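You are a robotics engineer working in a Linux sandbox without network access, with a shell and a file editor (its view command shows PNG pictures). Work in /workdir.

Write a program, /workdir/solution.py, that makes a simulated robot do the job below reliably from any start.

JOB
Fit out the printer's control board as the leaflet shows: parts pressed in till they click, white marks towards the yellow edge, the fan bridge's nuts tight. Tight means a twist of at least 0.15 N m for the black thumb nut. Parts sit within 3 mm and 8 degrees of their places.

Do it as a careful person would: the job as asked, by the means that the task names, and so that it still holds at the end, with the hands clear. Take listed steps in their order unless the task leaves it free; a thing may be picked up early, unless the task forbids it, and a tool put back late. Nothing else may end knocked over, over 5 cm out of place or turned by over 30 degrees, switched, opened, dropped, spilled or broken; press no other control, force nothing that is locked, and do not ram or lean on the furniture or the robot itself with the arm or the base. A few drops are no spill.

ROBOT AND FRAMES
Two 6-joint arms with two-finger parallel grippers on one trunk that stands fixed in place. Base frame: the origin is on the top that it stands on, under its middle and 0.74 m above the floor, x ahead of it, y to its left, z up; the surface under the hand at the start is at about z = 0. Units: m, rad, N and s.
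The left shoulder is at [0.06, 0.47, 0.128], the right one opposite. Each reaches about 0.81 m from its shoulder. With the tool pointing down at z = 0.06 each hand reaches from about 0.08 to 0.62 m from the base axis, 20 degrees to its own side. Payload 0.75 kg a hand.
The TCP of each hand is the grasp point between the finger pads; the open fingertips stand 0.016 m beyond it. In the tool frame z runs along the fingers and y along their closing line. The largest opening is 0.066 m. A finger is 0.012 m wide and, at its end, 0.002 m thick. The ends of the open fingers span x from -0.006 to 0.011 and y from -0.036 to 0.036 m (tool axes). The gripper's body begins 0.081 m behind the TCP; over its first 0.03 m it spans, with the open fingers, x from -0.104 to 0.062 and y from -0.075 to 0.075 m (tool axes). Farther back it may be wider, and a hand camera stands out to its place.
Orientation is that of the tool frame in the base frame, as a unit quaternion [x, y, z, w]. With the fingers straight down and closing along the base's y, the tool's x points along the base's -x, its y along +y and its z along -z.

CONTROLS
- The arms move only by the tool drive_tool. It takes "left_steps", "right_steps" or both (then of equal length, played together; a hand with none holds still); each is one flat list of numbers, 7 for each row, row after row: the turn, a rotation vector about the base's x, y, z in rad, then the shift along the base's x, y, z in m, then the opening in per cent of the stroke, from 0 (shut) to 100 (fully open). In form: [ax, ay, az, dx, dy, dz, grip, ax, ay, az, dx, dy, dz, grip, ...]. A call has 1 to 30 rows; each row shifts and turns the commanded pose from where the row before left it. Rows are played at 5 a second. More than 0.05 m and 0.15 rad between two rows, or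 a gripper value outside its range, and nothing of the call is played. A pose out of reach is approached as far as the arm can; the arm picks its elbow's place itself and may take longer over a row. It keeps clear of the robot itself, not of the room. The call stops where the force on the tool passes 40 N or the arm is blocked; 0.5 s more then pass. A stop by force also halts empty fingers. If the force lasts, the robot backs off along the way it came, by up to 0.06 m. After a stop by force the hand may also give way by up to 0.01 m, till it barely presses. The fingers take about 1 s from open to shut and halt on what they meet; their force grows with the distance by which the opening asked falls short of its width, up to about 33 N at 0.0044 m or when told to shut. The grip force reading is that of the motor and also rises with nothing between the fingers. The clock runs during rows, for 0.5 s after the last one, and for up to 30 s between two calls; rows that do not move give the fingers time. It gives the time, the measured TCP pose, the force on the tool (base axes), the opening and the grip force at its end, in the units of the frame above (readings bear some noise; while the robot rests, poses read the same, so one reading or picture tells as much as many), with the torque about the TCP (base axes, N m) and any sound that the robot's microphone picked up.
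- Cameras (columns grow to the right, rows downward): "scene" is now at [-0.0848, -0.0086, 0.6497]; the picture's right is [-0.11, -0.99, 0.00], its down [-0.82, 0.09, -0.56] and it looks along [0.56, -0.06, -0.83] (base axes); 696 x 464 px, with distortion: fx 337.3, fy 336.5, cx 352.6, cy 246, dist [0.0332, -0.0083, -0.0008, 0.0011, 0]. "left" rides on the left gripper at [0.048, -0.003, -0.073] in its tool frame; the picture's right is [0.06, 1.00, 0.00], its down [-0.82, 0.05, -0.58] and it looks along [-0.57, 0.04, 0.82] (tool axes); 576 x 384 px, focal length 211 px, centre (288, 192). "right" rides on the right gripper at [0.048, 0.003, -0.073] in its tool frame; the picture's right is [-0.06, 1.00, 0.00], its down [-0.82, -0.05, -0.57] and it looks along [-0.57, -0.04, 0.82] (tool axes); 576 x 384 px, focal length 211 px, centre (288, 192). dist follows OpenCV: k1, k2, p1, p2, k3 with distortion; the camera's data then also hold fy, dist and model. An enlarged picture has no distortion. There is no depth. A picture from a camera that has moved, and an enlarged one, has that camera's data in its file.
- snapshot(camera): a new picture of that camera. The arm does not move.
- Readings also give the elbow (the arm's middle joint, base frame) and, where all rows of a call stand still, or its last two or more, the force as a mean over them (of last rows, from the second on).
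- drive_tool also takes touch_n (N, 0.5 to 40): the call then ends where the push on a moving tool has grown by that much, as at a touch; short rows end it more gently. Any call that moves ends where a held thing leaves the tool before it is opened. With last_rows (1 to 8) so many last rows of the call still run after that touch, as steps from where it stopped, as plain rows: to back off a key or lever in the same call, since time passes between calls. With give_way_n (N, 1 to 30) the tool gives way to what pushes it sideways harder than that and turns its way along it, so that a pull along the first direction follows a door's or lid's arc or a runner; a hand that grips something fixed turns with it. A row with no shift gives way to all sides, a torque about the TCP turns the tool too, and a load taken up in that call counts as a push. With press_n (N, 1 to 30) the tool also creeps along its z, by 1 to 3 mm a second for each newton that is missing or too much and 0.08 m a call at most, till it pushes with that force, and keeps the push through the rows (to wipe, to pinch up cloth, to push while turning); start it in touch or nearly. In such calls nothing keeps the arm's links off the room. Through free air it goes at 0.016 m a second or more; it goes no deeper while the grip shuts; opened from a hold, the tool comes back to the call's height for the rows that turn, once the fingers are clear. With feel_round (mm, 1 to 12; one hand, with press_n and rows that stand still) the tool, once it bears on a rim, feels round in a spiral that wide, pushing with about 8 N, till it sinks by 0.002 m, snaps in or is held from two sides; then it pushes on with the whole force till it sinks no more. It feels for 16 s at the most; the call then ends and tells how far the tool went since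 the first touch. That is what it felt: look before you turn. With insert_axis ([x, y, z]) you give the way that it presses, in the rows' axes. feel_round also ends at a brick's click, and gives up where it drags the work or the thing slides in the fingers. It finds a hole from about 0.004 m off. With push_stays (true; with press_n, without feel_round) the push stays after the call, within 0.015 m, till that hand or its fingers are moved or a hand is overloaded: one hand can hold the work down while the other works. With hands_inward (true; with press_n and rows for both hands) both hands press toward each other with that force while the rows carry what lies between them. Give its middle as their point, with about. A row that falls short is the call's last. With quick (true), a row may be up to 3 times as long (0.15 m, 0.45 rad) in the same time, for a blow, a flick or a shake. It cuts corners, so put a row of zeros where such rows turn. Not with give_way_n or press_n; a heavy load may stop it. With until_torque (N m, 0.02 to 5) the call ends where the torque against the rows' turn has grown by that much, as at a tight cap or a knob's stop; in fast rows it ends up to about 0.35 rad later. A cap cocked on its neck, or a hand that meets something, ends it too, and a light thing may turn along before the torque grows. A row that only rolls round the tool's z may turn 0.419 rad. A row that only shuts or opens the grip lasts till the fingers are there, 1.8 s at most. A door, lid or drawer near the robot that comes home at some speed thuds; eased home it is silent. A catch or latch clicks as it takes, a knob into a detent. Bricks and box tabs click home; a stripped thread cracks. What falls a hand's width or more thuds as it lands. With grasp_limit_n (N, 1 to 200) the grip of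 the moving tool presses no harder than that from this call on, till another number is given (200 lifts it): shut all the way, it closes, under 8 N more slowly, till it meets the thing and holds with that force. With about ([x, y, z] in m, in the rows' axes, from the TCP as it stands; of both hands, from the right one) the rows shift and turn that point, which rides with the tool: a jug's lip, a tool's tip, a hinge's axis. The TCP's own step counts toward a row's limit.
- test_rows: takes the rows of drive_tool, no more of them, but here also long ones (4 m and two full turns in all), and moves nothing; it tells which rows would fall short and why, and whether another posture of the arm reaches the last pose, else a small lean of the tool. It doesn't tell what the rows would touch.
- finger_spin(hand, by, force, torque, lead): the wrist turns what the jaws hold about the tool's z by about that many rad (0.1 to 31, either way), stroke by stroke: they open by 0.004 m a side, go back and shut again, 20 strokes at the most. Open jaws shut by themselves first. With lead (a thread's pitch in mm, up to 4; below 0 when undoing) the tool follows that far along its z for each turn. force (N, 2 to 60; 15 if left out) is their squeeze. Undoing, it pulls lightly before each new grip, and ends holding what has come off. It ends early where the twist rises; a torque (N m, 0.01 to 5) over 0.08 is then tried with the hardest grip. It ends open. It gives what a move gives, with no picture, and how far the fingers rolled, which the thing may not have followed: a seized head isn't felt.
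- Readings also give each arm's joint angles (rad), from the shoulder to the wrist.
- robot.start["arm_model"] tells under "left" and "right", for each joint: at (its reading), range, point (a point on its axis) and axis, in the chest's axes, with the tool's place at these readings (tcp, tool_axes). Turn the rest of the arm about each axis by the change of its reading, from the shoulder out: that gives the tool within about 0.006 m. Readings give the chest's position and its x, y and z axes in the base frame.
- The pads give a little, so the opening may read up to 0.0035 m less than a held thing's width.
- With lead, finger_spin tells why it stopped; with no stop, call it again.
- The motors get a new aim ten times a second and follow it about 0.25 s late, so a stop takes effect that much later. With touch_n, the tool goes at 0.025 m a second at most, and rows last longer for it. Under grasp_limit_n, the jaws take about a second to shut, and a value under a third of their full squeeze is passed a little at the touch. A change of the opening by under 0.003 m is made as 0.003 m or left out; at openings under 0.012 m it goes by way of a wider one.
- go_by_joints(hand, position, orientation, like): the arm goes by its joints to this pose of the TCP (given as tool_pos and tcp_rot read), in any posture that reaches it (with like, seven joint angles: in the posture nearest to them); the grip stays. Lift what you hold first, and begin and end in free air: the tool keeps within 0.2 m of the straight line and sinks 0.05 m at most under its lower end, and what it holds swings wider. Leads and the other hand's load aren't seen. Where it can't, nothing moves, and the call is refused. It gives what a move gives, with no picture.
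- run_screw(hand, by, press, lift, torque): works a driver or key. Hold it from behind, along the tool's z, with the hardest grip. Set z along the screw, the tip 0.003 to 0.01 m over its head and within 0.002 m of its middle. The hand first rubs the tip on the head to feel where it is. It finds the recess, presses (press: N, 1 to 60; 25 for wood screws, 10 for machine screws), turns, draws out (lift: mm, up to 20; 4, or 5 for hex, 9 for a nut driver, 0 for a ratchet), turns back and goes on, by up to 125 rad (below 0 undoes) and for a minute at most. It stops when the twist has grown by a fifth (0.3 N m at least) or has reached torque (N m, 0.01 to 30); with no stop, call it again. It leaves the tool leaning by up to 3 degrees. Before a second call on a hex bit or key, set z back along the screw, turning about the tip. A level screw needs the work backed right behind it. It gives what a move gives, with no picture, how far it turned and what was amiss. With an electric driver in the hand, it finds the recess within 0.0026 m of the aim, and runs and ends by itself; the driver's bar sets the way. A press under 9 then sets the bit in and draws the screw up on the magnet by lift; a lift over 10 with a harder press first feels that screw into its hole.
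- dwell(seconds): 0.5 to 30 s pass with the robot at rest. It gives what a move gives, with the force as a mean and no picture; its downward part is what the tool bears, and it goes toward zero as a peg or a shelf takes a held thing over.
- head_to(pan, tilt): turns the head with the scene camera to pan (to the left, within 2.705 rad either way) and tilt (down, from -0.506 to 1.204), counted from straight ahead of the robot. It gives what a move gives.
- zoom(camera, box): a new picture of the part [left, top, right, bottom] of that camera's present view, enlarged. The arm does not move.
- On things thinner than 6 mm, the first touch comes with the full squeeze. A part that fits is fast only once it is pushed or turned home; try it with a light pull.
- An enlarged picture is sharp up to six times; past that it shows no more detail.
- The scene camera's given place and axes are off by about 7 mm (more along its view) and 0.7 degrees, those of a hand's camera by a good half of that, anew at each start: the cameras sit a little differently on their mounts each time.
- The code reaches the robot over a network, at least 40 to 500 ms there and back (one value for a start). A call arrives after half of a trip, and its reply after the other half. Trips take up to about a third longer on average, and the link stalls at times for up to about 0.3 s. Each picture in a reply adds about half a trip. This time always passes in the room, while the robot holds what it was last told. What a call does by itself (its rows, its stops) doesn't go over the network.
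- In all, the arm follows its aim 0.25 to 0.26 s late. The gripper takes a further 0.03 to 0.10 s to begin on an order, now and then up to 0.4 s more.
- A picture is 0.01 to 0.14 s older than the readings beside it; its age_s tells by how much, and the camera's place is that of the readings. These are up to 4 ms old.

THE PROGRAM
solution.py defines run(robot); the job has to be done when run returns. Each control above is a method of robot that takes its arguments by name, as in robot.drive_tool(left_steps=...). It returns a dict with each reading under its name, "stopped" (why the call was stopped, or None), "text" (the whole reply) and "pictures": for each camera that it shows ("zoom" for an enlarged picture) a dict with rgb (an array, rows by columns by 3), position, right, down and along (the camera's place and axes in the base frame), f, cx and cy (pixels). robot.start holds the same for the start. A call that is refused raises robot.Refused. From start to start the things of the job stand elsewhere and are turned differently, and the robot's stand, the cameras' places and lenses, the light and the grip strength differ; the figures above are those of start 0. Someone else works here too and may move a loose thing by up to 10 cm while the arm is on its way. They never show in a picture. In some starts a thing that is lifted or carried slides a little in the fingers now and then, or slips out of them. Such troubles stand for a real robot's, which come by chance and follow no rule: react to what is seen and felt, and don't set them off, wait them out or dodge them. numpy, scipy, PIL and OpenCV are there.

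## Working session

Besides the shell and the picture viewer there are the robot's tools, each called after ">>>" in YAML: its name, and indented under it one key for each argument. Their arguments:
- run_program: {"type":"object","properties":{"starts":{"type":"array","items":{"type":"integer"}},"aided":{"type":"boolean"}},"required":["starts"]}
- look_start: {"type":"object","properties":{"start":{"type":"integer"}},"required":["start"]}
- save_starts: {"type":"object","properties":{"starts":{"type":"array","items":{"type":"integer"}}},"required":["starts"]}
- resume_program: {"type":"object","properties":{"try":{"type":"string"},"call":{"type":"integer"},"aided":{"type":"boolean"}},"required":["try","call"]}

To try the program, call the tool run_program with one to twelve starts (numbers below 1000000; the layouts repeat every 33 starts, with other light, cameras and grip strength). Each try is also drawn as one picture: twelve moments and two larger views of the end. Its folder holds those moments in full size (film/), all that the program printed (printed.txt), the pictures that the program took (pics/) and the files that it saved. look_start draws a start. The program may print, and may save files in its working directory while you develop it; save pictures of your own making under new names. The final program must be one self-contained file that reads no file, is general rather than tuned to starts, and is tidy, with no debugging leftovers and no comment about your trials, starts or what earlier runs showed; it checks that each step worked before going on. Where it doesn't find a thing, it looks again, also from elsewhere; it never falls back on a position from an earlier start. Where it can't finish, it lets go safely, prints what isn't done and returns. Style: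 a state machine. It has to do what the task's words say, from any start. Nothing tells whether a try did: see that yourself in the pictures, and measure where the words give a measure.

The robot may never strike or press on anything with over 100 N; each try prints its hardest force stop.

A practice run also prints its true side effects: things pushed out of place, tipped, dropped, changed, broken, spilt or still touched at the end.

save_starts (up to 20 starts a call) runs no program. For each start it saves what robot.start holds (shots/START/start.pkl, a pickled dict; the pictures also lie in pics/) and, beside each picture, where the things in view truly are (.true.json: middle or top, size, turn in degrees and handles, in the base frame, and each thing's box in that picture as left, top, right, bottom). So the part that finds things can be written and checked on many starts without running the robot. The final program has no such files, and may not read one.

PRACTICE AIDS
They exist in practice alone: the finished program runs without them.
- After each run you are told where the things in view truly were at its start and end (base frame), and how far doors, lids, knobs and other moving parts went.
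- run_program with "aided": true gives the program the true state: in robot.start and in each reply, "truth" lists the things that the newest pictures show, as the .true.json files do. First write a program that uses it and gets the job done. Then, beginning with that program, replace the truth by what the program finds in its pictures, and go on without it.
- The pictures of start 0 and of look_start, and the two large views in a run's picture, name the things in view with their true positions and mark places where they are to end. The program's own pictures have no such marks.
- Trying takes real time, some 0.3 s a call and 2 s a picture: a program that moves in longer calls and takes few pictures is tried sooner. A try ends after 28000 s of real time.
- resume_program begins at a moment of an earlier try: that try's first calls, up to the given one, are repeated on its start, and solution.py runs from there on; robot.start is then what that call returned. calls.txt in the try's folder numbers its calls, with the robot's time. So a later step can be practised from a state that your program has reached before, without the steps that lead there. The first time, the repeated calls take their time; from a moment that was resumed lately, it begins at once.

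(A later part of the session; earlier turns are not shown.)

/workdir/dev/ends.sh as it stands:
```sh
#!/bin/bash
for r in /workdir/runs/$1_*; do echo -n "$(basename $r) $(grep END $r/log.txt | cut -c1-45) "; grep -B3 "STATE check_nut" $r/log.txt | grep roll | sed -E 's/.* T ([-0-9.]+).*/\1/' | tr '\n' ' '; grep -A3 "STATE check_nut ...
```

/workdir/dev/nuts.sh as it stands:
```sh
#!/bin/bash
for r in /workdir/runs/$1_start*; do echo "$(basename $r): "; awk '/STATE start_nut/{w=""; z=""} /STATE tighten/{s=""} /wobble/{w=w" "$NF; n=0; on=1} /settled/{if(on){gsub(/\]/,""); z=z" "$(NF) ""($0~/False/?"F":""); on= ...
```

```bash
cd /workdir && cat src/90_job.py
```

```text
# ---------------------------------------------------------------------------------------------
# The job
# ---------------------------------------------------------------------------------------------

# Tries to land a part, in mm beside its seat along the camera's view, where that camera judges worst.
ASIDES = (0, 0, 0, 1.2, -1.2, 2.2, -2.2)
DRAGGED = np.diag([0.016, 0.016, 0.035, 4, 4, 3])  # how far the work may have moved the board since the last look


class Job:
    """The state machine. Each state is a method that does one step, checks it, and returns the next state."""
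    MOST_FAILURES = 20  # for one part
    TWIST = 0.26        # N m to which the nuts are tightened
    WRIST_RANGE = 2.7   # rad that the wrist rolls each way to turn them

    def __init__(self, robot):
        self.bench = Bench(robot)
        self.rig, self.room, self.finder = self.bench.rig, self.bench.room, Finder(self.bench)
        self.todo = list(PLAN)
        self.planner = None     # for the part in hand
        self.part = None
        self.last_seen = None   # where that part was, if it has been lost
        self.arm = None         # the arm that last held it
        self.grasp = None       # with which the other hand is to take it over
        self.seat = None        # its pose in the board's frame when it is fitted
        self.calibrated = self.board_in_doubt = self.pressed = False
        self.failures = self.passes = self.strokes = 0

    def run(self, state):
        while state is not None:
            try:
                state = state()
            except FAULTS as trouble:
                print(f"{state.__name__}: {trouble}")
                self.failures += getattr(trouble, "weight", 1)
                self.board_in_doubt |= isinstance(trouble, Bump)
                state = self.recover if self.failures < self.MOST_FAILURES else self.give_up

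    # ----- getting ready

    def clear_view(self):
        """Takes both hands straight out to the sides."""
        for arm in self.rig.arms:
            self.rig.follow(arm, arm.line(forward(arm.name, arm.home), 35), 1)
        return self.calibrate

    def calibrate(self):
        for arm in self.rig.arms:
            self.bench.park(arm)
        self.bench.find_board()
        for arm in self.rig.arms:
            self.bench.calibrate(arm)
        self.calibrated = True
        self.finder.survey()
        return self.locate_bridge

    def locate_bridge(self):
        """The bridge lies among the small parts, so the hands have to know where."""
        if self.finder.find(BRIDGE) is None:
            raise Missing("the fan bridge is not to be found")
        return self.begin_part

    def begin_part(self):
        self.rig.latched = False
        if not self.todo:
            return self.finish
        self.planner = Planner(self.bench, *self.todo[0])
        self.part = self.last_seen = self.seat = None
        self.failures = self.strokes = 0
        return self.find

    def end_part(self):
        self.bench.parts.remove(self.part)
        self.bench.fitted.append((self.part.kind, self.seat))
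        self.todo.pop(0)
        return self.begin_part

    # ----- getting a part into the right hand, the right way round

    def find(self):
        kind = self.planner.kind
        self.part = self.finder.find(kind, self.last_seen)
        if self.part is None:
            raise Missing(f"no {kind.name} is to be found")
        return self.pick

    def lose(self, why):
        """Forgets the part, but not where it was."""
        part, self.part, self.seat, self.strokes = self.part, None, None, 0
        on_board = over_board(self.bench.board, part.middle) and part.middle[2] > BOARD_HEIGHT - 10
        self.last_seen = np.r_[part.middle[:2], 10 + BOARD_HEIGHT * on_board]
        self.bench.parts.remove(part)
        if part.holder is not None:
            part.holder.load = None
        raise Trouble(f"the {part.kind.name} {why}")

    def take(self, arm, grasp, back):
        """Closes a hand on the part, after a look from `back` mm short of it."""
        rig, bench, part = self.rig, self.bench, self.part
        loose, goal = part.holder is None, part.pose @ grasp.closing
        tight = loose and not grasp.slant and hand_clearance(goal[None], grasp.width[None], SPARE, self.planner.obstacles(part))[0] < 3.5
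        arm.grip, away = min(FULL_OPENING, grasp.width + 2 * (RELEASE if tight else SPARE)), -goal[:3, 2]
        self.room.approach(arm, goal @ shift(-back * Z), *([30 * Z + 15 * away] * loose), 35 * away)
        expected = part.pose
        astray = np.eye(4) if loose else bench.compare_hands(part, arm)
        if not bench.watch(arm, part, 0.04, 2.5, astray=astray) and not bench.hides(part.middle, arm.pose[None, :3, 3])[0]:
            rig.withdraw(arm, 40 * away)
            if loose:
                self.lose("is not where it was")
            raise Trouble(f"the other hand does not see the {part.kind.name}")
        if loose:
            bench.ground(part)
        moved = gap(expected, part.pose, part.kind.shape.middle)
        if norm(moved[3:]) > (10 if loose else 7) or norm(moved[:3]) > (12 if loose else 7) * DEG:
            rig.withdraw(arm, 40 * away)
            raise Trouble(f"the {part.kind.name} is not as it was")
        rig.settle(arm, part.pose @ grasp.closing @ shift(-(back - 2) * Z), 1.2, 3.0, 2)
        rig.move(arm, part.pose @ grasp.closing, 5)
        if gap(part.pose @ grasp.closing, arm.tool, TIP)[3:] @ away > 3 and arm.force @ away > 7:
            rig.withdraw(arm, 40 * away)
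            raise Trouble(f"a fingertip meets something on its way to the {part.kind.name}")
        rig.settle(arm, part.pose @ grasp.closing, 0.9, 0.8, 3)
        floor = hand_clearance(arm.tool[None], np.array([grasp.width]), SPARE, bench.floors())[0] if loose else np.inf
        if floor < 2.5 and carry(part.pose, part.kind.body.hull)[:, 2].max() - carry(arm.tool, TIP)[2] < 7:
            rig.move(arm, shift(-(max(0, floor) + 1) * Z) @ arm.tool)
        error = gap(part.pose @ grasp.closing, arm.tool, TIP)[3:] @ goal[:3, :3]
        rig.set_grip(arm, 0)
        any_hold = loose and part.kind is not BRIDGE and part.middle[2] < BOARD_HEIGHT
        if not max(1.0, 2.0 if any_hold else grasp.width - 4.5) < arm.opening < grasp.width + 2.5:
            rig.set_grip(arm, grasp.width + 2 * SPARE + 3)
            rig.withdraw(arm, 45 * away)
            if loose:
                self.lose("was missed")
            raise Trouble(f"the other hand missed the {part.kind.name}")
        if not loose:
            part.holder.load = None
        part.pinch(arm, shift(-error * (1, 0, 1)) @ inverse(grasp.tool))

    def pick(self):
        part, self.passes, self.seat = self.part, 0, None
        on_stud = part.kind is NUT and self.choose_stud()
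        try:
            arm, grasp = self.planner.first_grasp(part)
        except Trouble:
            self.lose("cannot be taken as it seems to lie")
        self.bench.make_way(arm)
        self.take(arm, grasp, 17)
        if on_stud and not self.comes_off():
            return self.screw
        board, outline = self.bench.board, carry(part.pose, part.kind.body.points) * (1, 1, 0)
        if part.middle[2] < BOARD_HEIGHT and BOARD_BODY.distance(carry(inverse(board), outline + (BOARD_HEIGHT - 5) * Z)).min() < 2:
            self.rig.withdraw(arm, 8 * Z + 16 * unit((part.middle - board[:3, 3]) * (1, 1, 0)), 5)  # out from under the board's rim
        self.rig.withdraw(arm, 40 * Z, 8)
        return self.inspect

    def inspect(self):
        """Sees how the part sits in the hand, and decides how to go on."""
        part = self.part
        self.measure_hold(0.07, 1.5)
        _, hold, self.grasp = self.planner.onward(part.holder, self.planner.hold(part), FETCHING_OUT + 1 + self.failures)
        if hold is None or self.grasp is not None and self.passes >= 4:
            return self.put_down
        if self.grasp is not None:
            return self.hand_over
        self.seat, self.strokes = self.planner.best_seat(part), 0
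        self.rig.latched = self.pressed = False
        return {BRIDGE: self.lay_bridge, NUT: self.start_nut}.get(part.kind, self.insert)

    def measure_hold(self, angle, distance, picture=None):
        part, arm = self.part, self.part.holder
        if arm.opening < 1:
            self.lose("has slipped out")
        if self.bench.watch(arm, part, angle, distance, picture) or self.bench.watch(arm, part, 0.2, 4.0):
            return
        if part.kind is not BRIDGE:
            picture = arm.close_up(around(carry(arm.tool, TIP), part.kind.shape.radius + 15))
            near, _ = patch_near(picture, part.kind.colour, carry(inverse(arm.mount), TIP), 30)
            fit = locate(picture, part.kind, near, self.bench.covers(arm, part))
            if fit.good:
                anew = sighted(part.kind, arm, fit)
                part.pose, part.covariance, part.sure = anew.pose, anew.covariance, 0.0
                return
        raise Trouble(f"the {part.kind.name} is not to be made out in the hand")

    def hand_over(self):
        part, grasp, giver = self.part, self.grasp, self.part.holder
        taker = self.rig.other(giver)
        self.passes += 1
        self.bench.make_way(giver)
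        self.room.travel(giver, self.planner.meeting(part, grasp))
        self.take(taker, grasp, 20)
        self.rig.set_grip(giver, giver.opening + 1.2 + 2 * SPARE)
        self.rig.withdraw(giver, -60 * giver.tool[:3, 2], 8)
        return self.inspect

    def let_go(self, spare, back=22):
        part, arm = self.part, self.part.holder
        self.rig.relax(arm)
        part.place, part.holder, arm.load, self.arm = part.pose, None, None, arm
        part.loosen(1.5 * DEG, 0.7)
        self.rig.set_grip(arm, arm.opening + 1.2 + 2 * spare)
        if back:
            self.rig.withdraw(arm, -back * arm.tool[:3, 2], 5)

    def set_down(self):
        arm = self.part.holder
        self.bench.make_way(arm)
        goal = self.planner.resting_place(self.part)
        self.room.approach(arm, shift(6 * Z) @ goal, 40 * Z)
        self.rig.settle(arm, goal, 3, 1, 2)
        self.let_go(SPARE)
        self.rig.withdraw(arm, 30 * Z)

    def put_down(self):
        """Sets the part down in the open, to take it anew."""
        self.set_down()
        self.lose("had to be set down")

    # ----- pressing a part in

    def see_socket(self, arm, picture, hidden):
        """The seat's pose in the base frame, as this picture shows it; or a wider one, if it shows too little."""
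        bench, pivot = self.bench, self.seat[:3, 3]
        matcher, expected = Matcher(picture, bench.looks, None, hidden), inverse(arm.pose) @ bench.board
        spread = 1.5 * bench.calibration.spread(arm, pivot)
        fit = matcher.track(expected, spread + doubt(0.004, 1), pivot, 4, 0.66)
        if fit.edges < 0.62:
            fit = max(fit, matcher.track(expected, spread + DRAGGED, pivot, 5, 0.62), key=lambda fit: fit.score)
        if fit.edges < 0.52 or fit.edges * fit.seen < 160:
            matcher = Matcher(arm.close_up(around(carry(bench.board, pivot), 70)), bench.looks, None, hidden)
            wide = max((matcher.track(T, spread + DRAGGED, pivot, 4, 0.62) for T in (expected, fit.pose)), key=lambda fit: fit.score)
            fit = wide if wide.edges > min(0.55, fit.edges) else fit
        if fit.edges < 0.35:
            self.board_in_doubt = True
            raise Trouble("the socket is not to be made out")
        if fit.edges > 0.5:
            bench.note_board(arm.pose @ fit.pose, pivot)
        return arm.pose @ fit.pose @ self.seat

    def socket_picture(self, arm):
        return arm.close_up(np.vstack([around(carry(self.bench.board, self.seat[:3, 3]), 32), carry(self.part.pose, self.part.kind.shape.hull)]))

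    def sight(self, aside=0.0):
        """Sees the held part and its socket in one picture. Returns the seat's pose, so many mm off along the view."""
        arm = self.part.holder
        picture = self.socket_picture(arm)
        self.measure_hold(0.03, 0.7, picture)
        socket = self.see_socket(arm, picture, self.bench.covers(arm))
        return shift(aside * unit((socket - arm.pose)[:3, 3] * (1, 1, 0))) @ socket

    def offset(self, socket):
        """The held part's turn from its seat, and where the end of its stem is from the socket's mouth."""
        end = (0, 0, -self.part.kind.stem)
        T = inverse(socket) @ self.part.pose
        return turn_vector(T[:3, :3]), carry(T, end)

    def hover(self, socket, height):
        """The tool's pose that holds the end of the part's stem so high over the socket's mouth."""
        return socket @ shift((self.part.kind.stem + height) * Z) @ inverse(self.part.place)

    def bring(self, rim):
        """Brings the held part over a rim that lies so high over its socket's mouth."""
        arm = self.part.holder
        self.bench.make_way(arm)
        self.room.approach(arm, self.hover(self.bench.board @ self.seat, rim + 7), 45 * Z, 25 * Z)

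    def land(self, rim, points, aside):
        """Lowers the held part gently on that rim, steering by some points of it. Returns the seat's pose."""
        rig, part, arm = self.rig, self.part, self.part.holder
        socket = self.sight(aside)
        rig.settle(arm, self.hover(socket, rim + 2.5), 0.55, 1.5, 7, carry(part.place, points))
        heights = list(self.offset(socket)[1][2] + np.array([4, 2, 0]))
        while heights[-1] > rim - 3 and np.diff(heights[-3:]).min() < -0.6 and len(heights) < 10:
            rig.move(arm, self.hover(socket, heights[-1] - 2), 3)
            heights.append(self.offset(socket)[1][2])
        rig.push(arm, carry(part.pose, np.mean(points, 0)), [-4 * socket[:3, 2]] * 3)
        return socket

    def lift_off(self, rim, socket):
        """Lifts the held part clear of that rim, if it comes free; if it holds on to the board, it is let down again."""
        rig, arm = self.rig, self.part.holder
        rig.relax(arm)
        start, low = arm.tool, self.offset(socket)[1][2]
        for pull in (5, 6, 7, 8, 9):
            rig.withdraw(arm, pull * Z, 3)
            rise = self.offset(socket)[1][2] - low
            if rise > 4 and (low < rim - 2 or self.part.kind is NUT) and self.has_risen(socket, max(2.5, 0.4 * rise)):
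                break
            if rise > max(4, rim + 3.5 - low):
                return True
        rig.move(arm, start, 3)
        rig.settle(arm, start, 3, 1.5, 1)
        return False

    def has_risen(self, socket, height):
        """Whether the board is seen to have risen by so much, or is no longer to be made out."""
        arm = self.part.holder
        try:
            return (self.see_socket(arm, self.socket_picture(arm), self.bench.covers(arm)) - socket)[2, 3] > height
        except Trouble:
            return True

    def insert(self):
        part, arm = self.part, self.part.holder
        self.bring(0)
        for aside in ASIDES:
            self.land(0, [(0, 0, -part.kind.stem)], aside)
            socket = self.sight(aside)
            if self.push_in(socket):
                return self.release
            _, at = self.offset(socket)
            if -2.6 < at[2] < 2.5:  # it stands on the socket's rim, which tells how far from the camera it is
                ray = unit(part.middle - arm.pose[:3, 3])
                part.pose = shift(ray * np.clip((at[2] + 0.4) / -(ray @ socket[:3, 2]), -2, 3)) @ part.pose
            if not self.lift_off(0, socket):
                return self.release
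        raise Trouble(f"the {part.kind.name} does not go in")

    def push_in(self, socket):
        """Pushes harder and harder, as long as the part goes straight in. Says whether it is in."""
        rig, part, arm = self.rig, self.part, self.part.holder
        (turned, first), bias = self.offset(socket), np.zeros(3)
        astray = norm(first[:2]) + 10 * abs(turned[2])
        if rig.latched or astray > 1.6 + 0.4 * (first[2] < -1.8) or first[2] < 0.7 - part.kind.stem:
            return rig.latched
        for force in (9, 14, 18, 22, 25):
            sway = np.r_[-socket[:3, :3] @ (turned + bias), 0, 0, 0]
            stopped = rig.push(arm, carry(part.pose, (0, 0, 0)), [-force * socket[:3, 2]] * 3, [sway] * 3)["stopped"]
            turned, at = self.offset(socket)
            bias += 0.7 * (turned - np.clip(turned, -1 * DEG, 1 * DEG))
            if rig.latched:
                return True
            stuck = at[2] > -3.2 and at[2] > max(-1.8, first[2] - 0.6) or at[2] > -2.5 and force > 14
            if stopped or norm((at - first)[:2]) > 2.5 or at[2] < -3 - part.kind.stem or stuck and (force > 9 or astray > 0.9):
                return False
        return True

    def release(self):
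        self.let_go(RELEASE)
        return self.check

    def see_placed(self, angle=0.04):
        """Looks at the part that has been let go. Returns its seat's pose in the base frame."""
        bench, part, arm = self.bench, self.part, self.arm
        picture = self.socket_picture(arm)
        seen = bench.watch(arm, part, angle, 1.5, picture)
        if seen < 0.55 and not max(seen, bench.watch(arm, part, 0.15, 4.0, picture)):
            self.rig.withdraw(arm, 40 * Z)
            self.board_in_doubt = True
            if self.is_fixed():
                raise Trouble(f"the {part.kind.name} is not to be made out at its place")
            self.lose("is not at its place")
        return self.see_socket(arm, picture, bench.covers(arm) + in_view(arm, [(part.kind.body, part.pose)]))

    def misfit(self):
        """The turn and shift of the part that has been let go from its seat."""
        placed = inverse(self.see_placed()) @ self.part.pose
        return min((gap(np.eye(4), placed @ S) for S in self.part.kind.symmetry), key=lambda error: norm(error[:3]))

    def is_fixed(self):
        """Whether the part has clicked, or the nut is well on its thread."""
        return self.seat is not None and (self.strokes > 2 if self.part.kind is NUT else self.rig.latched)

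    def check(self):
        """Looks whether the part sits home. One that stands straight in its socket, but has not clicked, is pressed on."""
        error = self.misfit()
        tilt, aside = norm(error[:3]), norm(error[3:5])
        if not self.rig.latched and not self.pressed and tilt < 4 * DEG and aside < 2.7:
            return self.press
        self.rig.withdraw(self.arm, 35 * Z)
        if not self.rig.latched or tilt > 7.5 * DEG or aside > 2.7:
            raise Trouble(f"the {self.part.kind.name} does not sit home")
        return self.end_part

    def press(self):
        """Presses the part home with the shut fingertips."""
        rig, part, arm = self.rig, self.part, self.arm
        top, down = carry(part.pose, part.kind.top), -self.bench.board[:3, 2]
        self.pressed = True
        rig.withdraw(arm, max(0.0, top[2] + 10 - carry(arm.tool, TIP)[2]) * Z)
        rig.set_grip(arm, 0)
        if arm.opening < 1:
            over = shift(top - carry(arm.tool, TIP)) @ arm.tool
            rig.move(arm, shift(4 * Z) @ over, 6)
            rig.settle(arm, shift(3 * Z) @ over, 0.8, 1.5, 3)
            rig.move(arm, shift(-1 * Z) @ over, 2)
            for force in (10, 17, 23):
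                sway = gap(arm.tool, over, TIP) * (1, 1, 1, 1, 1, 0)
                if norm(sway[3:]) > 4 or rig.push(arm, carry(arm.tool, TIP), [force * down] * 4, [sway] * 4)["stopped"] or rig.latched:
                    break
            rig.relax(arm)
            rig.withdraw(arm, 20 * Z, 6)
        rig.set_grip(arm, 30)
        part.loosen(2 * DEG, 2)
        return self.check

    # ----- the bridge and its nuts

    def lay_bridge(self):
        rig, part, arm = self.rig, self.part, self.part.holder
        self.bring(STUD)
        for aside in ASIDES:
            socket = self.land(STUD, [(0, y, 0) for _, y, _ in POSTS], aside)
            for _ in range(5):
                height = self.offset(socket)[1][2]
                rig.push(arm, part.middle, [-4 * socket[:3, 2]] * 3, [np.r_[gap(part.pose, socket)[:3], 0, 0, 0]] * 3)
                if self.offset(socket)[1][2] > height - 0.6:
                    break
            socket = self.sight()
            if self.offset(socket)[1][2] < 2.5:
                self.let_go(RELEASE + 1)
                rig.withdraw(arm, 25 * Z)
                return self.check_bridge
            self.lift_off(STUD, socket)
        raise Trouble("the fan bridge does not go over its studs")

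    def check_bridge(self):
        error = self.misfit()
        if norm(error[3:5]) > 3.5 or error[5] > 4.5 or norm(error[:3]) > 2.5 * DEG:
            raise Trouble("the fan bridge sits askew")
        return self.end_part

    def choose_stud(self):
        """The nut goes on the nearest free stud. Says whether it may be on it already."""
        board = self.bench.board
        self.todo.sort(key=lambda step: norm(carry(board, step[1]) - self.part.middle))
        self.seat = self.planner.seat = shift(self.todo[0][1])
        self.planner.targets = {}
        return norm(carry(inverse(board @ self.seat), self.part.middle) - 10 * Z) < 13

    def start_nut(self):
        """Sets the nut on its stud and gives it a first turn; a short one, if it is not held on the wrist's axis."""
        part, arm = self.part, self.part.holder
        self.bring(STUD_END)
        for aside in ASIDES:
            self.land(STUD_END, [(0, 0, 0)], aside)
            self.strokes = 1
            socket = self.sight(aside)
            if norm(self.offset(socket)[1][:2]) < 1.3:
                wobble = norm(part.place[:2, 3]) + lean(part.place) / DEG
                stroke = 2 * np.arcsin(3 / wobble) if wobble > 3 else np.inf
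                self.rig.roll(arm, min(stroke, self.WRIST_RANGE - arm.motors[5]), 0.2, until_torque=0.15)
                socket = self.sight(aside)
                if norm(self.offset(socket)[1][:2]) < 1.8:
                    return self.screw
            if not self.lift_off(STUD_END, socket):
                return self.screw
            self.strokes = 0
        raise Trouble("the nut does not find its stud")

    def comes_off(self):
        """Tries whether the held nut can be lifted off its stud; if not, it is on the thread."""
        self.strokes = max(3, self.strokes)
        if self.lift_off(STUD_END, self.sight()):
            self.strokes = 0
        return self.strokes == 0

    def regrip(self, roll):
        """Takes the nut anew, square to its stud, with the wrist rolled to this angle. Returns the nut's height."""
        rig, part = self.rig, self.part
        if part.holder is not None:
            self.let_go(8, 0)
        arm = self.arm
        arm.grip = 40

        def grip_pose(seat, height, spare=0):
            joints = backward(arm.name, arm.eased(seat @ pose(DOWN, (0, 0, height + 4 + TIP[2])), spare))
            return forward(arm.name, np.r_[joints[:5], arm.joints[5]])

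        seat = self.bench.board @ self.seat
        above = grip_pose(seat, np.clip(self.offset(seat)[1][2], 0, STUD_END) + 12, 9)
        if norm(gap(arm.tool, above)[3:]) > 35:
            self.bench.make_way(arm)
            self.room.travel(arm, backward(arm.name, arm.eased(shift(30 * Z) @ above)))
        rig.move(arm, above)
        rig.relax(arm)
        rig.wind(arm, roll)
        seat = self.see_placed(0.15)
        turned, at = self.offset(seat)
        if norm(at[:2]) > (9 if at[2] < 5.5 else 3.5) or lean(pose(DOWN) @ inverse(seat) @ part.pose) > 20 * DEG:
            self.strokes = part.sure = 0
            raise Trouble("the nut is off its stud")
        if norm(at[:2]) > 3 + self.failures:
            self.board_in_doubt = True
            raise Trouble("the nut and its stud are not seen in one place")
        part.place = seat @ pose(spin(2, turned[2]), at[2] * Z)
        rig.settle(arm, grip_pose(seat, np.clip(at[2] - 1, 0, STUD_END)), 0.6, 1.3, 7, [TIP[2] * Z])
        rig.set_grip(arm, 0)
        part.pinch(arm, inverse(arm.tool) @ part.pose)
        if abs(arm.opening - 22.5) > 2.5:
            raise Trouble("the fingers missed the nut")
        return at[2]

    def screw(self):
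        """Turns the nut on by one stroke of the wrist."""
        self.part.sure = np.inf
        height = self.regrip(-self.WRIST_RANGE)
        rig, arm = self.rig, self.arm
        self.strokes += 1
        if height > max(5, STUD_END + 3 - 0.6 * self.strokes) and self.comes_off():
            raise Trouble("the nut does not take the thread")
        if self.strokes > 16:
            raise Trouble("the nut does not get tight")
        rig.push(arm, self.part.middle, [-(3 if self.strokes < 4 else 0.1) * Z] * 2)
        return self.screw if rig.roll(arm, self.WRIST_RANGE - arm.motors[5], 0.3, until_torque=0.13) else self.tighten

    def tighten(self):
        """Turns on by small steps, till the nut holds against the twist; a push keeps the board from turning along."""
        arm, twists = self.arm, [0.0, 0.0]
        self.rig.push(arm, self.part.middle, [-6 * Z] * 2)
        while arm.motors[5] < self.WRIST_RANGE + 0.1 and len(twists) < 14:
            self.rig.roll(arm, 0.05)
            twists.append(-arm.torque @ arm.tool[:3, 2])
            if min(twists[-2:]) > self.TWIST or np.sum(np.array(twists) > 0.75 * self.TWIST) > 6:
                self.let_go(8)
                return self.check_nut
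        return self.screw

    def check_nut(self):
        """A nut that is tight before it is down has jammed, and is undone by a stroke."""
        if self.offset(self.see_placed(0.15))[1][2] < (4.6 if self.strokes > 5 else 3.5):
            self.rig.withdraw(self.arm, 30 * Z)
            return self.end_part
        self.regrip(self.WRIST_RANGE)
        self.rig.roll(self.arm, -self.WRIST_RANGE - self.arm.motors[5], 0.3)
        self.strokes = 1
        raise Trouble("the nut had jammed")

    # ----- when things go wrong

    def recover(self):
        if not self.calibrated:
            return self.calibrate
        if self.planner is None:
            return self.locate_bridge
        self.planner.whim, self.planner.targets = 0.1 * self.failures, {}
        for arm in self.rig.arms:
            self.rig.relax(arm)
        part = self.part
        if part is not None and part.holder is not None and (self.strokes or self.is_fixed()):
            self.let_go(8 if part.kind is NUT else RELEASE)
        self.draw_back()
        if self.board_in_doubt:
            self.board_in_doubt = False
            self.bench.follow_board()
        if part is None:
            return self.find
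        part.loosen(3 * DEG, 2)
        if part.holder is not None:
            return self.put_down if self.failures % 4 == 0 and part.holder.opening > 1 else self.inspect
        if self.strokes or self.is_fixed():
            part.place = self.bench.board @ self.seat @ shift(max(0, STUD_END - self.strokes) * Z * (part.kind is NUT))
            return self.screw if part.kind is NUT else self.check_again
        return self.pick

    def draw_back(self):
        """Takes the hands away from the board and from each other."""
        for arm in self.rig.arms:
            tips, other = carry(arm.tool, TIP), self.rig.other(arm)
            if arm.load is None and other.load is not None and norm(tips - other.load.middle) < 70:
                self.rig.set_grip(arm, max(arm.grip, arm.opening + 2 * SPARE))
                self.rig.withdraw(arm, -50 * arm.tool[:3, 2])
            elif over_board(self.bench.board, tips) and tips[2] < BOARD_HEIGHT + 70:
                self.rig.withdraw(arm, 25 * Z)

    def check_again(self):
        """Looks from elsewhere at a part that has clicked, but did not seem to sit home."""
        views = [self.arm.pose]
        for _ in range(3):
            self.arm = self.finder.look_at(self.part.middle, (125, 200), earlier=views) or self.arm
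            views.append(self.arm.pose)
            with contextlib.suppress(Trouble):
                error = self.misfit()
                if norm(error[3:]) < 3.5 and norm(error[:3]) < 8 * DEG and self.is_fixed():
                    return self.end_part
            if not self.is_fixed():
                raise Trouble("a part has come out of its socket again")
        print(f"Not sure: the {self.part.kind.name} has clicked, but was not seen to sit right")
        return self.end_part

    def give_up(self):
        """Lets go of everything, and says what is left."""
        print("Not done:", ", ".join(kind.name for kind, _ in self.todo))
        with contextlib.suppress(*FAULTS):
            if self.part is not None and self.part.holder is not None:
                self.set_down()
        return self.finish

    def finish(self):
        if self.rig.mishap:
            print("Not sure: a fitted part was heard to come unlatched")
        for arm in self.rig.arms:
            with contextlib.suppress(*FAULTS):
                self.bench.park(arm)
        return None


def run(robot):
    job = Job(robot)
    job.run(job.clear_view)
```

>>> run_program:
  starts: [87,88,89,90,91,92,93,94]
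  aided: true

```text
start 87: the program ran to its end; ended at 2055 s after 1467 calls; force stops 0; side effects: none; picture: runs/044_start87/film.png
truly, at the start (base frame, m): fan bridge middle [0.449, 0.33, 0.016], turned -87.0 degrees; blue driver module middle [0.377, 0.368, 0.016], turned -10.0 degrees; blue driver module middle [0.335, 0.306, 0.016], turned 174.0 degrees; gold driver module middle [0.294, 0.167, 0.016], turned 33.0 degrees; gold driver module middle [0.327, 0.188, 0.016], turned -170.0 degrees; red driver module middle [0.374, 0.223, 0.016], turned -14.0 degrees; processor module middle [0.33, 0.352, 0.015], turned 140.0 degrees; wireless module middle [0.32, 0.24, 0.015], turned -161.0 degrees; plug-in relay middle [0.21, 0.419, 0.008], turned 109.0 degrees; plug-in relay middle [0.142, 0.147, 0.008], turned 161.0 degrees; red fuse middle [0.347, -0.238, 0.011], turned 150.0 degrees; blue fuse middle [0.221, -0.273, 0.011], turned 149.0 degrees; yellow fuse middle [0.343, -0.347, 0.011], turned -66.0 degrees; green terminal block middle [0.123, -0.14, 0.007], turned 32.0 degrees; green terminal block middle [0.283, -0.343, 0.015], turned 155.0 degrees; orange terminal block middle [0.291, -0.179, 0.015], turned 160.0 degrees
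truly, at the end (base frame, m): fan bridge middle [0.372, 0.012, 0.103], turned -85.0 degrees; blue driver module middle [0.368, 0.075, 0.076], turned -85.0 degrees; blue driver module middle [0.37, 0.043, 0.076], turned -85.0 degrees; gold driver module middle [0.375, -0.021, 0.076], turned -85.0 degrees; gold driver module middle [0.373, 0.011, 0.076], turned -85.0 degrees; red driver module middle [0.378, -0.053, 0.075], turned -85.0 degrees; processor module middle [0.325, 0.056, 0.071], turned -85.0 degrees; wireless module middle [0.329, 0.005, 0.071], turned -85.0 degrees; plug-in relay middle [0.332, -0.037, 0.08], turned -85.0 degrees; plug-in relay middle [0.335, -0.073, 0.08], turned -85.0 degrees; red fuse middle [0.277, 0.094, 0.074], turned 95.0 degrees; blue fuse middle [0.279, 0.072, 0.074], turned -85.0 degrees; yellow fuse middle [0.281, 0.05, 0.074], turned 95.0 degrees; green terminal block middle [0.284, 0.02, 0.075], turned -85.0 degrees; green terminal block middle [0.286, -0.009, 0.075], turned -86.0 degrees; orange terminal block middle [0.292, -0.08, 0.075], turned -85.0 degrees
put_down: the thumb nut had to be set down
start_nut: the nut does not find its stud

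start 88: the program ran to its end; ended at 2496 s after 1617 calls; force stops 1, the hardest at 40 N; side effects: none; picture: runs/044_start88/film.png
truly, at the start (base frame, m): fan bridge middle [0.435, 0.195, 0.016], turned -90.0 degrees; blue driver module middle [0.34, 0.326, 0.013], turned 88.0 degrees; blue driver module middle [0.383, 0.225, 0.016], turned 91.0 degrees; gold driver module middle [0.378, 0.271, 0.016], turned 52.0 degrees; gold driver module middle [0.36, 0.145, 0.02], turned -90.0 degrees; red driver module middle [0.36, 0.1, 0.02], turned -90.0 degrees; processor module middle [0.312, 0.232, 0.015], turned 132.0 degrees; wireless module middle [0.3, 0.175, 0.015], turned -90.0 degrees; plug-in relay middle [0.216, 0.356, 0.008], turned -87.0 degrees; plug-in relay middle [0.279, 0.101, 0.016], turned -143.0 degrees; red fuse middle [0.203, -0.392, 0.011], turned -112.0 degrees; blue fuse middle [0.275, -0.236, 0.011], turned -116.0 degrees; yellow fuse middle [0.203, -0.206, 0.011], turned 124.0 degrees; green terminal block middle [0.181, -0.454, 0.007], turned -58.0 degrees; green terminal block middle [0.107, -0.343, 0.007], turned 43.0 degrees; orange terminal block middle [0.055, -0.225, 0.007], turned -33.0 degrees
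truly, at the end (base frame, m): fan bridge middle [0.378, -0.051, 0.103], turned 90.0 degrees; blue driver module middle [0.378, -0.019, 0.076], turned -90.0 degrees; blue driver module middle [0.378, 0.013, 0.076], turned -90.0 degrees; gold driver module middle [0.378, -0.083, 0.076], turned -90.0 degrees; gold driver module middle [0.378, -0.051, 0.076], turned -90.0 degrees; red driver module middle [0.378, -0.115, 0.076], turned -89.0 degrees; processor module middle [0.334, -0.002, 0.071], turned -90.0 degrees; wireless module middle [0.334, -0.053, 0.072], turned -90.0 degrees; plug-in relay middle [0.333, -0.095, 0.08], turned 90.0 degrees; plug-in relay middle [0.334, -0.132, 0.08], turned 90.0 degrees; red fuse middle [0.29, 0.039, 0.074], turned 90.0 degrees; blue fuse middle [0.29, 0.017, 0.074], turned 90.0 degrees; yellow fuse middle [0.29, -0.005, 0.074], turned -90.0 degrees; green terminal block middle [0.29, -0.035, 0.075], turned -90.0 degrees; green terminal block middle [0.29, -0.064, 0.075], turned -91.0 degrees; orange terminal block middle [0.29, -0.135, 0.075], turned -90.0 degrees
insert: a pose is out of reach
put_down: the gold driver had to be set down
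insert: a pose is out of reach
insert: the relay does not go in
hand_over: the other hand does not see the red fuse
hand_over: the blue fuse is not as it was
put_down: the thumb nut had to be set down

start 89: the program ran to its end; ended at 2017 s after 1306 calls; force stops 0; side effects: none; picture: runs/044_start89/film.png
truly, at the start (base frame, m): fan bridge middle [0.435, 0.145, 0.016], turned -90.0 degrees; blue driver module middle [0.297, 0.182, 0.016], turned -11.0 degrees; blue driver module middle [0.309, 0.286, 0.008], turned 143.0 degrees; gold driver module middle [0.341, 0.165, 0.016], turned -15.0 degrees; gold driver module middle [0.497, 0.138, 0.008], turned 170.0 degrees; red driver module middle [0.347, 0.061, 0.016], turned -175.0 degrees; processor module middle [0.361, 0.28, 0.012], turned 120.0 degrees; wireless module middle [0.524, 0.225, 0.007], turned 8.0 degrees; plug-in relay middle [0.189, 0.238, 0.015], turned -96.0 degrees; plug-in relay middle [0.107, 0.027, 0.008], turned -157.0 degrees; red fuse middle [0.365, -0.45, 0.011], turned -12.0 degrees; blue fuse middle [0.274, -0.327, 0.011], turned 133.0 degrees; yellow fuse middle [0.337, -0.302, 0.011], turned 55.0 degrees; green terminal block middle [0.06, -0.234, 0.007], turned 11.0 degrees; green terminal block middle [0.139, -0.287, 0.007], turned -180.0 degrees; orange terminal block middle [0.316, -0.226, 0.015], turned -96.0 degrees
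truly, at the end (base frame, m): fan bridge middle [0.378, -0.1, 0.103], turned -90.0 degrees; blue driver module middle [0.378, -0.037, 0.076], turned -90.0 degrees; blue driver module middle [0.378, -0.069, 0.076], turned -90.0 degrees; gold driver module middle [0.378, -0.101, 0.076], turned -90.0 degrees; gold driver module middle [0.378, -0.133, 0.076], turned -90.0 degrees; red driver module middle [0.378, -0.165, 0.076], turned -90.0 degrees; processor module middle [0.334, -0.053, 0.072], turned -90.0 degrees; wireless module middle [0.334, -0.104, 0.071], turned -90.0 degrees; plug-in relay middle [0.334, -0.145, 0.08], turned -91.0 degrees; plug-in relay middle [0.334, -0.182, 0.08], turned -90.0 degrees; red fuse middle [0.29, -0.011, 0.074], turned -90.0 degrees; blue fuse middle [0.29, -0.033, 0.074], turned 88.0 degrees; yellow fuse middle [0.29, -0.055, 0.074], turned 90.0 degrees; green terminal block middle [0.29, -0.114, 0.075], turned -89.0 degrees; green terminal block middle [0.29, -0.085, 0.075], turned -90.0 degrees; orange terminal block middle [0.29, -0.148, 0.075], turned -90.0 degrees

start 90: the program ran to its end; ended at 2585 s after 1513 calls; force stops 2, the hardest at 41 N; side effects: none; picture: runs/044_start90/film.png
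truly, at the start (base frame, m): fan bridge middle [0.435, 0.145, 0.016], turned -90.0 degrees; blue driver module middle [0.297, 0.062, 0.016], turned -159.0 degrees; blue driver module middle [0.388, 0.23, 0.016], turned 38.0 degrees; gold driver module middle [0.358, 0.291, 0.011], turned 124.0 degrees; gold driver module middle [0.346, 0.104, 0.016], turned -156.0 degrees; red driver module middle [0.328, 0.279, 0.011], turned 90.0 degrees; processor module middle [0.353, 0.16, 0.015], turned 175.0 degrees; wireless module middle [0.3, 0.125, 0.015], turned -90.0 degrees; plug-in relay middle [0.087, 0.286, 0.008], turned -156.0 degrees; plug-in relay middle [0.12, 0.035, 0.008], turned 103.0 degrees; red fuse middle [0.344, -0.271, 0.011], turned -123.0 degrees; blue fuse middle [0.063, -0.281, 0.003], turned -2.0 degrees; yellow fuse middle [0.343, -0.303, 0.011], turned -136.0 degrees; green terminal block middle [0.278, -0.343, 0.015], turned -76.0 degrees; green terminal block middle [0.275, -0.293, 0.015], turned -157.0 degrees; orange terminal block middle [0.214, -0.385, 0.015], turned -117.0 degrees
truly, at the end (base frame, m): fan bridge middle [0.379, -0.101, 0.103], turned -91.0 degrees; blue driver module middle [0.381, -0.069, 0.076], turned -91.0 degrees; blue driver module middle [0.381, -0.037, 0.076], turned -91.0 degrees; gold driver module middle [0.38, -0.101, 0.076], turned -91.0 degrees; gold driver module middle [0.38, -0.133, 0.075], turned -91.0 degrees; red driver module middle [0.379, -0.165, 0.076], turned -91.0 degrees; processor module middle [0.337, -0.052, 0.072], turned -91.0 degrees; wireless module middle [0.336, -0.104, 0.071], turned -91.0 degrees; plug-in relay middle [0.335, -0.144, 0.08], turned 89.0 degrees; plug-in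 relay middle [0.335, -0.181, 0.08], turned 88.0 degrees; red fuse middle [0.293, -0.01, 0.074], turned 89.0 degrees; blue fuse middle [0.293, -0.032, 0.074], turned -90.0 degrees; yellow fuse middle [0.293, -0.054, 0.074], turned 89.0 degrees; green terminal block middle [0.292, -0.113, 0.075], turned -91.0 degrees; green terminal block middle [0.292, -0.084, 0.075], turned -91.0 degrees; orange terminal block middle [0.292, -0.147, 0.075], turned -90.0 degrees
insert: the wireless module does not go in
hand_over: the orange terminal block is not as it was

start 91: the program ran to its end; ended at 2670 s after 1445 calls; force stops 0; side effects: none; picture: runs/044_start91/film.png
truly, at the start (base frame, m): fan bridge middle [0.435, 0.095, 0.016], turned -90.0 degrees; blue driver module middle [0.374, 0.074, 0.016], turned -167.0 degrees; blue driver module middle [0.36, 0.135, 0.02], turned -90.0 degrees; gold driver module middle [0.319, 0.074, 0.016], turned 139.0 degrees; gold driver module middle [0.338, 0.239, 0.009], turned 96.0 degrees; red driver module middle [0.36, 0.0, 0.02], turned -90.0 degrees; processor module middle [0.498, 0.108, 0.007], turned 95.0 degrees; wireless module middle [0.323, 0.032, 0.015], turned -175.0 degrees; plug-in relay middle [0.222, 0.222, 0.016], turned 11.0 degrees; plug-in relay middle [0.216, 0.087, 0.016], turned 42.0 degrees; red fuse middle [0.214, -0.452, 0.011], turned 131.0 degrees; blue fuse middle [0.225, -0.515, 0.011], turned -86.0 degrees; yellow fuse middle [0.31, -0.589, 0.003], turned -58.0 degrees; green terminal block middle [0.206, -0.348, 0.015], turned -87.0 degrees; green terminal block middle [0.205, -0.573, 0.007], turned -154.0 degrees; orange terminal block middle [0.364, -0.511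, 0.015], turned -45.0 degrees
truly, at the end (base frame, m): fan bridge middle [0.378, -0.152, 0.103], turned 90.0 degrees; blue driver module middle [0.378, -0.088, 0.076], turned -90.0 degrees; blue driver module middle [0.378, -0.12, 0.076], turned -90.0 degrees; gold driver module middle [0.378, -0.152, 0.076], turned -90.0 degrees; gold driver module middle [0.378, -0.184, 0.076], turned -90.0 degrees; red driver module middle [0.379, -0.216, 0.075], turned -90.0 degrees; processor module middle [0.334, -0.104, 0.071], turned -90.0 degrees; wireless module middle [0.334, -0.155, 0.071], turned -90.0 degrees; plug-in relay middle [0.334, -0.233, 0.08], turned -90.0 degrees; plug-in relay middle [0.334, -0.196, 0.08], turned 90.0 degrees; red fuse middle [0.29, -0.062, 0.074], turned 92.0 degrees; blue fuse middle [0.29, -0.084, 0.074], turned 91.0 degrees; yellow fuse middle [0.29, -0.106, 0.074], turned 89.0 degrees; green terminal block middle [0.29, -0.165, 0.075], turned -89.0 degrees; green terminal block middle [0.29, -0.136, 0.075], turned -90.0 degrees; orange terminal block middle [0.291, -0.199, 0.075], turned -90.0 degrees
check: the blue driver does not sit home
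pick: the red driver is not where it was
put_down: the processor had to be set down
put_down: the fan bridge had to be set down

start 92: the program ran to its end; ended at 2000 s after 1320 calls; force stops 1, the hardest at 40 N; side effects: none; picture: runs/044_start92/film.png
truly, at the start (base frame, m): fan bridge middle [0.435, 0.245, 0.016], turned -90.0 degrees; blue driver module middle [0.36, 0.33, 0.02], turned -90.0 degrees; blue driver module middle [0.304, 0.335, 0.016], turned 21.0 degrees; gold driver module middle [0.356, 0.181, 0.016], turned -128.0 degrees; gold driver module middle [0.313, 0.146, 0.016], turned 28.0 degrees; red driver module middle [0.301, 0.27, 0.016], turned -122.0 degrees; processor module middle [0.496, 0.307, 0.007], turned -92.0 degrees; wireless module middle [0.363, 0.276, 0.015], turned 35.0 degrees; plug-in relay middle [0.253, 0.404, 0.008], turned -12.0 degrees; plug-in relay middle [0.177, 0.173, 0.008], turned -124.0 degrees; red fuse middle [0.366, -0.358, 0.011], turned 5.0 degrees; blue fuse middle [0.067, -0.304, 0.003], turned -126.0 degrees; yellow fuse middle [0.347, -0.401, 0.003], turned 170.0 degrees; green terminal block middle [0.224, -0.261, 0.015], turned -144.0 degrees; green terminal block middle [0.033, -0.211, 0.007], turned 157.0 degrees; orange terminal block middle [0.115, -0.207, 0.007], turned -75.0 degrees
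truly, at the end (base frame, m): fan bridge middle [0.375, 0.008, 0.103], turned -86.0 degrees; blue driver module middle [0.373, 0.04, 0.075], turned -87.0 degrees; blue driver module middle [0.371, 0.071, 0.076], turned -87.0 degrees; gold driver module middle [0.375, 0.008, 0.076], turned -87.0 degrees; gold driver module middle [0.377, -0.024, 0.076], turned -87.0 degrees; red driver module middle [0.379, -0.056, 0.076], turned -87.0 degrees; processor module middle [0.329, 0.053, 0.072], turned -87.0 degrees; wireless module middle [0.332, 0.002, 0.071], turned -87.0 degrees; plug-in relay middle [0.334, -0.039, 0.08], turned 93.0 degrees; plug-in relay middle [0.336, -0.076, 0.08], turned -87.0 degrees; red fuse middle [0.282, 0.092, 0.074], turned 93.0 degrees; blue fuse middle [0.283, 0.07, 0.074], turned 94.0 degrees; yellow fuse middle [0.285, 0.048, 0.074], turned 93.0 degrees; green terminal block middle [0.288, -0.011, 0.075], turned -87.0 degrees; green terminal block middle [0.287, 0.018, 0.075], turned -87.0 degrees; orange terminal block middle [0.29, -0.045, 0.075], turned -87.0 degrees
put_down: the thumb nut had to be set down
start_nut: stopped in row 2 (left hand): the force on the tool passed its limit at 40 N (the readings are from after the stop); the commanded pose is now the measured one
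put_down: the thumb nut had to be set down

start 93: the program ran to its end; ended at 2225 s after 1290 calls; force stops 0; side effects: none; picture: runs/044_start93/film.png
truly, at the start (base frame, m): fan bridge middle [0.435, 0.145, 0.016], turned -90.0 degrees; blue driver module middle [0.301, 0.148, 0.016], turned 31.0 degrees; blue driver module middle [0.387, 0.26, 0.016], turned 87.0 degrees; gold driver module middle [0.348, 0.226, 0.016], turned -14.0 degrees; gold driver module middle [0.335, 0.29, 0.011], turned 78.0 degrees; red driver module middle [0.314, 0.089, 0.016], turned 97.0 degrees; processor module middle [0.514, 0.227, 0.007], turned 92.0 degrees; wireless module middle [0.309, 0.054, 0.015], turned 170.0 degrees; plug-in relay middle [0.177, 0.312, 0.008], turned 138.0 degrees; plug-in relay middle [0.226, 0.134, 0.016], turned 24.0 degrees; red fuse middle [0.335, -0.34, 0.011], turned -60.0 degrees; blue fuse middle [0.342, -0.411, 0.011], turned -129.0 degrees; yellow fuse middle [0.175, -0.291, 0.003], turned 45.0 degrees; green terminal block middle [0.314, -0.443, 0.015], turned 81.0 degrees; green terminal block middle [0.324, -0.532, 0.007], turned -130.0 degrees; orange terminal block middle [0.229, -0.441, 0.015], turned 105.0 degrees
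truly, at the end (base frame, m): fan bridge middle [0.38, -0.098, 0.103], turned -89.0 degrees; blue driver module middle [0.379, -0.066, 0.076], turned -89.0 degrees; blue driver module middle [0.378, -0.035, 0.076], turned -88.0 degrees; gold driver module middle [0.379, -0.098, 0.076], turned -89.0 degrees; gold driver module middle [0.38, -0.13, 0.076], turned -89.0 degrees; red driver module middle [0.381, -0.162, 0.076], turned -89.0 degrees; processor module middle [0.335, -0.052, 0.071], turned -89.0 degrees; wireless module middle [0.336, -0.103, 0.071], turned -89.0 degrees; plug-in relay middle [0.337, -0.18, 0.08], turned 91.0 degrees; plug-in relay middle [0.337, -0.143, 0.08], turned 91.0 degrees; red fuse middle [0.289, -0.01, 0.074], turned -89.0 degrees; blue fuse middle [0.29, -0.032, 0.074], turned 92.0 degrees; yellow fuse middle [0.29, -0.054, 0.074], turned -89.0 degrees; green terminal block middle [0.292, -0.113, 0.075], turned -89.0 degrees; green terminal block middle [0.291, -0.084, 0.075], turned -89.0 degrees; orange terminal block middle [0.293, -0.147, 0.075], turned -89.0 degrees
pick: the processor is not as it was
hand_over: the processor is not as it was
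hand_over: the other hand missed the green terminal block
hand_over: the orange terminal block is not as it was
hand_over: the orange terminal block is not as it was

start 94: the program ran to its end; ended at 2142 s after 1372 calls; force stops 1, the hardest at 53 N; side effects: none; picture: runs/044_start94/film.png
truly, at the start (base frame, m): fan bridge middle [0.435, 0.245, 0.016], turned -90.0 degrees; blue driver module middle [0.295, 0.171, 0.016], turned 28.0 degrees; blue driver module middle [0.384, 0.33, 0.016], turned -13.0 degrees; gold driver module middle [0.337, 0.352, 0.016], turned 67.0 degrees; gold driver module middle [0.36, 0.195, 0.02], turned -90.0 degrees; red driver module middle [0.307, 0.302, 0.016], turned 72.0 degrees; processor module middle [0.35, 0.242, 0.015], turned -41.0 degrees; wireless module middle [0.3, 0.225, 0.015], turned -90.0 degrees; plug-in relay middle [0.32, 0.48, 0.008], turned 174.0 degrees; plug-in relay middle [0.185, 0.212, 0.013], turned -41.0 degrees; red fuse middle [0.251, -0.367, 0.011], turned -113.0 degrees; blue fuse middle [0.337, -0.14, 0.011], turned 40.0 degrees; yellow fuse middle [0.111, -0.296, 0.003], turned -24.0 degrees; green terminal block middle [0.203, -0.4, 0.007], turned 40.0 degrees; green terminal block middle [0.339, -0.381, 0.007], turned 101.0 degrees; orange terminal block middle [0.278, -0.173, 0.015], turned -72.0 degrees
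truly, at the end (base frame, m): fan bridge middle [0.377, 0.001, 0.103], turned 90.0 degrees; blue driver module middle [0.377, 0.033, 0.076], turned -90.0 degrees; blue driver module middle [0.378, 0.065, 0.076], turned -90.0 degrees; gold driver module middle [0.377, -0.031, 0.076], turned -90.0 degrees; gold driver module middle [0.377, 0.001, 0.076], turned -91.0 degrees; red driver module middle [0.377, -0.063, 0.076], turned -90.0 degrees; processor module middle [0.334, 0.049, 0.072], turned -90.0 degrees; wireless module middle [0.334, -0.002, 0.071], turned -90.0 degrees; plug-in relay middle [0.333, -0.08, 0.08], turned -91.0 degrees; plug-in relay middle [0.333, -0.043, 0.08], turned -90.0 degrees; red fuse middle [0.289, 0.091, 0.074], turned 89.0 degrees; blue fuse middle [0.289, 0.069, 0.074], turned -89.0 degrees; yellow fuse middle [0.289, 0.047, 0.074], turned -91.0 degrees; green terminal block middle [0.29, 0.017, 0.075], turned -91.0 degrees; green terminal block middle [0.289, -0.012, 0.075], turned -90.0 degrees; orange terminal block middle [0.289, -0.046, 0.075], turned -91.0 degrees
pick: the blue driver is not where it was
hand_over: stopped in row 13 (right hand): the held thing left the tool; the commanded pose is now the measured one
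inspect: the blue fuse has slipped out
pick: the yellow fuse was missed
insert: the orange terminal block does not go in
```

```bash
cd /workdir && bash dev/ends.sh 044; bash dev/nuts.sh 044 | cut -c1-220; grep -l -E "FAULT|pop|Not done|Not sure" runs/044_*/printed.txt runs/044_*/log.txt
```

```text
044_start87 [2055 #1466] END clicks 17 todo 0 cpu 84 mem  0.27 0.26 0.32 0.38  nut -1.43;  nut 1.78; 
044_start88 [2496 #1616] END clicks 17 todo 0 cpu 92 mem  0.32 0.34 0.31 0.30  nut 0.89;  nut -0.29; 
044_start89 [2017 #1305] END clicks 17 todo 0 cpu 82 mem  0.27 0.32 0.31 0.32  nut -1.46;  nut 0.35; 
044_start90 [2584 #1512] END clicks 17 todo 0 cpu 93 mem  0.29 0.27 0.26 0.35  nut 0.36;  nut 1.21; 
044_start91 [2669 #1444] END clicks 17 todo 0 cpu 88 mem  0.22 0.28 0.29 0.32  nut 0.62;  nut 0.55; 
044_start92 [1999 #1319] END clicks 17 todo 0 cpu 83 mem  0.27 0.27 0.29 0.40  nut -0.87;  nut 1.43; 
044_start93 [2224 #1289] END clicks 17 todo 0 cpu 74 mem  0.27 0.32 0.28 0.29  nut -0.59;  nut 2.68; 
044_start94 [2141 #1371] END clicks 17 todo 0 cpu 84 mem  0.26 0.28 0.28 0.29  nut 1.32;  nut 1.34; 
044_start87: 
   elbow 1.23 twist 0.18 0.20 0.22 0.27 0.26 | wobble 0.2 0.4 0.2 0.2 0.2 0.2 | dz 0.82 0.87 0.1 0.05 0.02F 1.03
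   elbow 1.31 twist 0.20 0.23 0.26 0.32 0.38 | wobble 0.6 0.2 0.4 0.4 0.1 0.5 | dz -1.09 -0.34 -0.92 0.12 -0.56 -2.03
044_start88: 
   elbow 1.43 twist 0.19 0.32 0.34 | wobble 0.2 0.2 0.2 0.6 0.6 0.1 | dz -1. 1.35F 0.5 -1.03 -0.66 -0.95
   elbow 0.94 twist 0.20 0.29 0.21 0.17 0.15 0.22 0.23 0.31 0.30 | wobble 1.3 0.3 0.4 0.3 0.3 0.5 | dz -0.12 0.47 1.38 1.68 -1.42 0.2
044_start89: 
   elbow 1.61 twist 0.17 0.20 0.18 0.15 0.26 0.22 0.27 0.32 | wobble 0.3 0.2 0.5 0.2 0.1 0.4 | dz 0.15 0.15 0.63 -1.3 0.1 0.81
   elbow 0.62 twist 0.14 0.16 0.18 0.22 0.24 0.31 0.32 | wobble 2.3 0.5 0.5 0.5 0.4 0.3 0.4 | dz -1.06 -1.33 0.89 -2.55F 0.75 0.07 -0.16
044_start90: 
   elbow 1.61 twist 0.13 0.18 0.19 0.24 0.25 0.29 0.27 | wobble 1.9 0.5 0.1 0.4 0.3 0.2 | dz 0.17 0.55 1.21 0.11 0.24 0.49
   elbow 0.64 twist 0.26 0.35 | wobble 2.3 0.4 0.3 0.2 0.2 0.7 2.6 | dz -1.85 0.8 0.37 0.34 -1.16 6.53F -0.78F
044_start91: 
   elbow 1.76 twist 0.27 0.26 0.26 0.19 0.20 0.20 0.22 0.28 | wobble 0.1 0.1 0.1 0.5 0.1 0.1 | dz 0.01 0.81 0.25 -0.32 -0.44 0.84
   elbow 1.05 twist 0.19 0.20 0.21 0.19 0.17 0.17 0.23 0.29 0.32 | wobble 1.9 0.5 0.2 0.3 0.1 0.6 | dz -0.36 -0.12 -0.99F -0.78 1.89 -1.29
044_start92: 
   elbow 1.19 twist 0.21 0.15 0.18 0.19 0.21 0.27 0.27 | wobble 0.6 0.2 0.2 0.3 0.3 0.2 | dz 0.52 0.69 0.52 -0.41 1.23 -3.13F
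   elbow 1.30 twist 0.29 0.40 | wobble 1.1 0.0 0.3 0.1 0.2 0.5 | dz -0.71 -0.21 0.21 -0.13 -0.52 -0.13
044_start93: 
   elbow 1.57 twist 0.14 0.08 0.15 0.20 0.24 0.27 0.32 | wobble 0.1 0.2 0.3 0.0 0.2 0.3 | dz 0.18 -0.27 -0.59 0.93 0.38 -0.11
   elbow 0.47 twist 0.15 0.20 0.23 0.25 0.28 0.29 | wobble 2.2 0.3 0.1 0.1 0.3 0.4 0.3 | dz -0.16 0.39 1.2 0.02 0.92 0.2 1.16
044_start94: 
   elbow 1.21 twist 0.22 0.26 0.28 | wobble 0.2 0.2 0.2 0.2 0.3 0.2 | dz 0.42 -0.12 -0.4 -0.88 -1.14 1.24
   elbow 1.24 twist 0.15 0.21 0.28 0.29 | wobble 0.5 0.4 0.3 0.5 0.1 0.2 | dz -1.22 -1.16 -0.58 0.45 0.78 -0.69
runs/044_start88/log.txt
```

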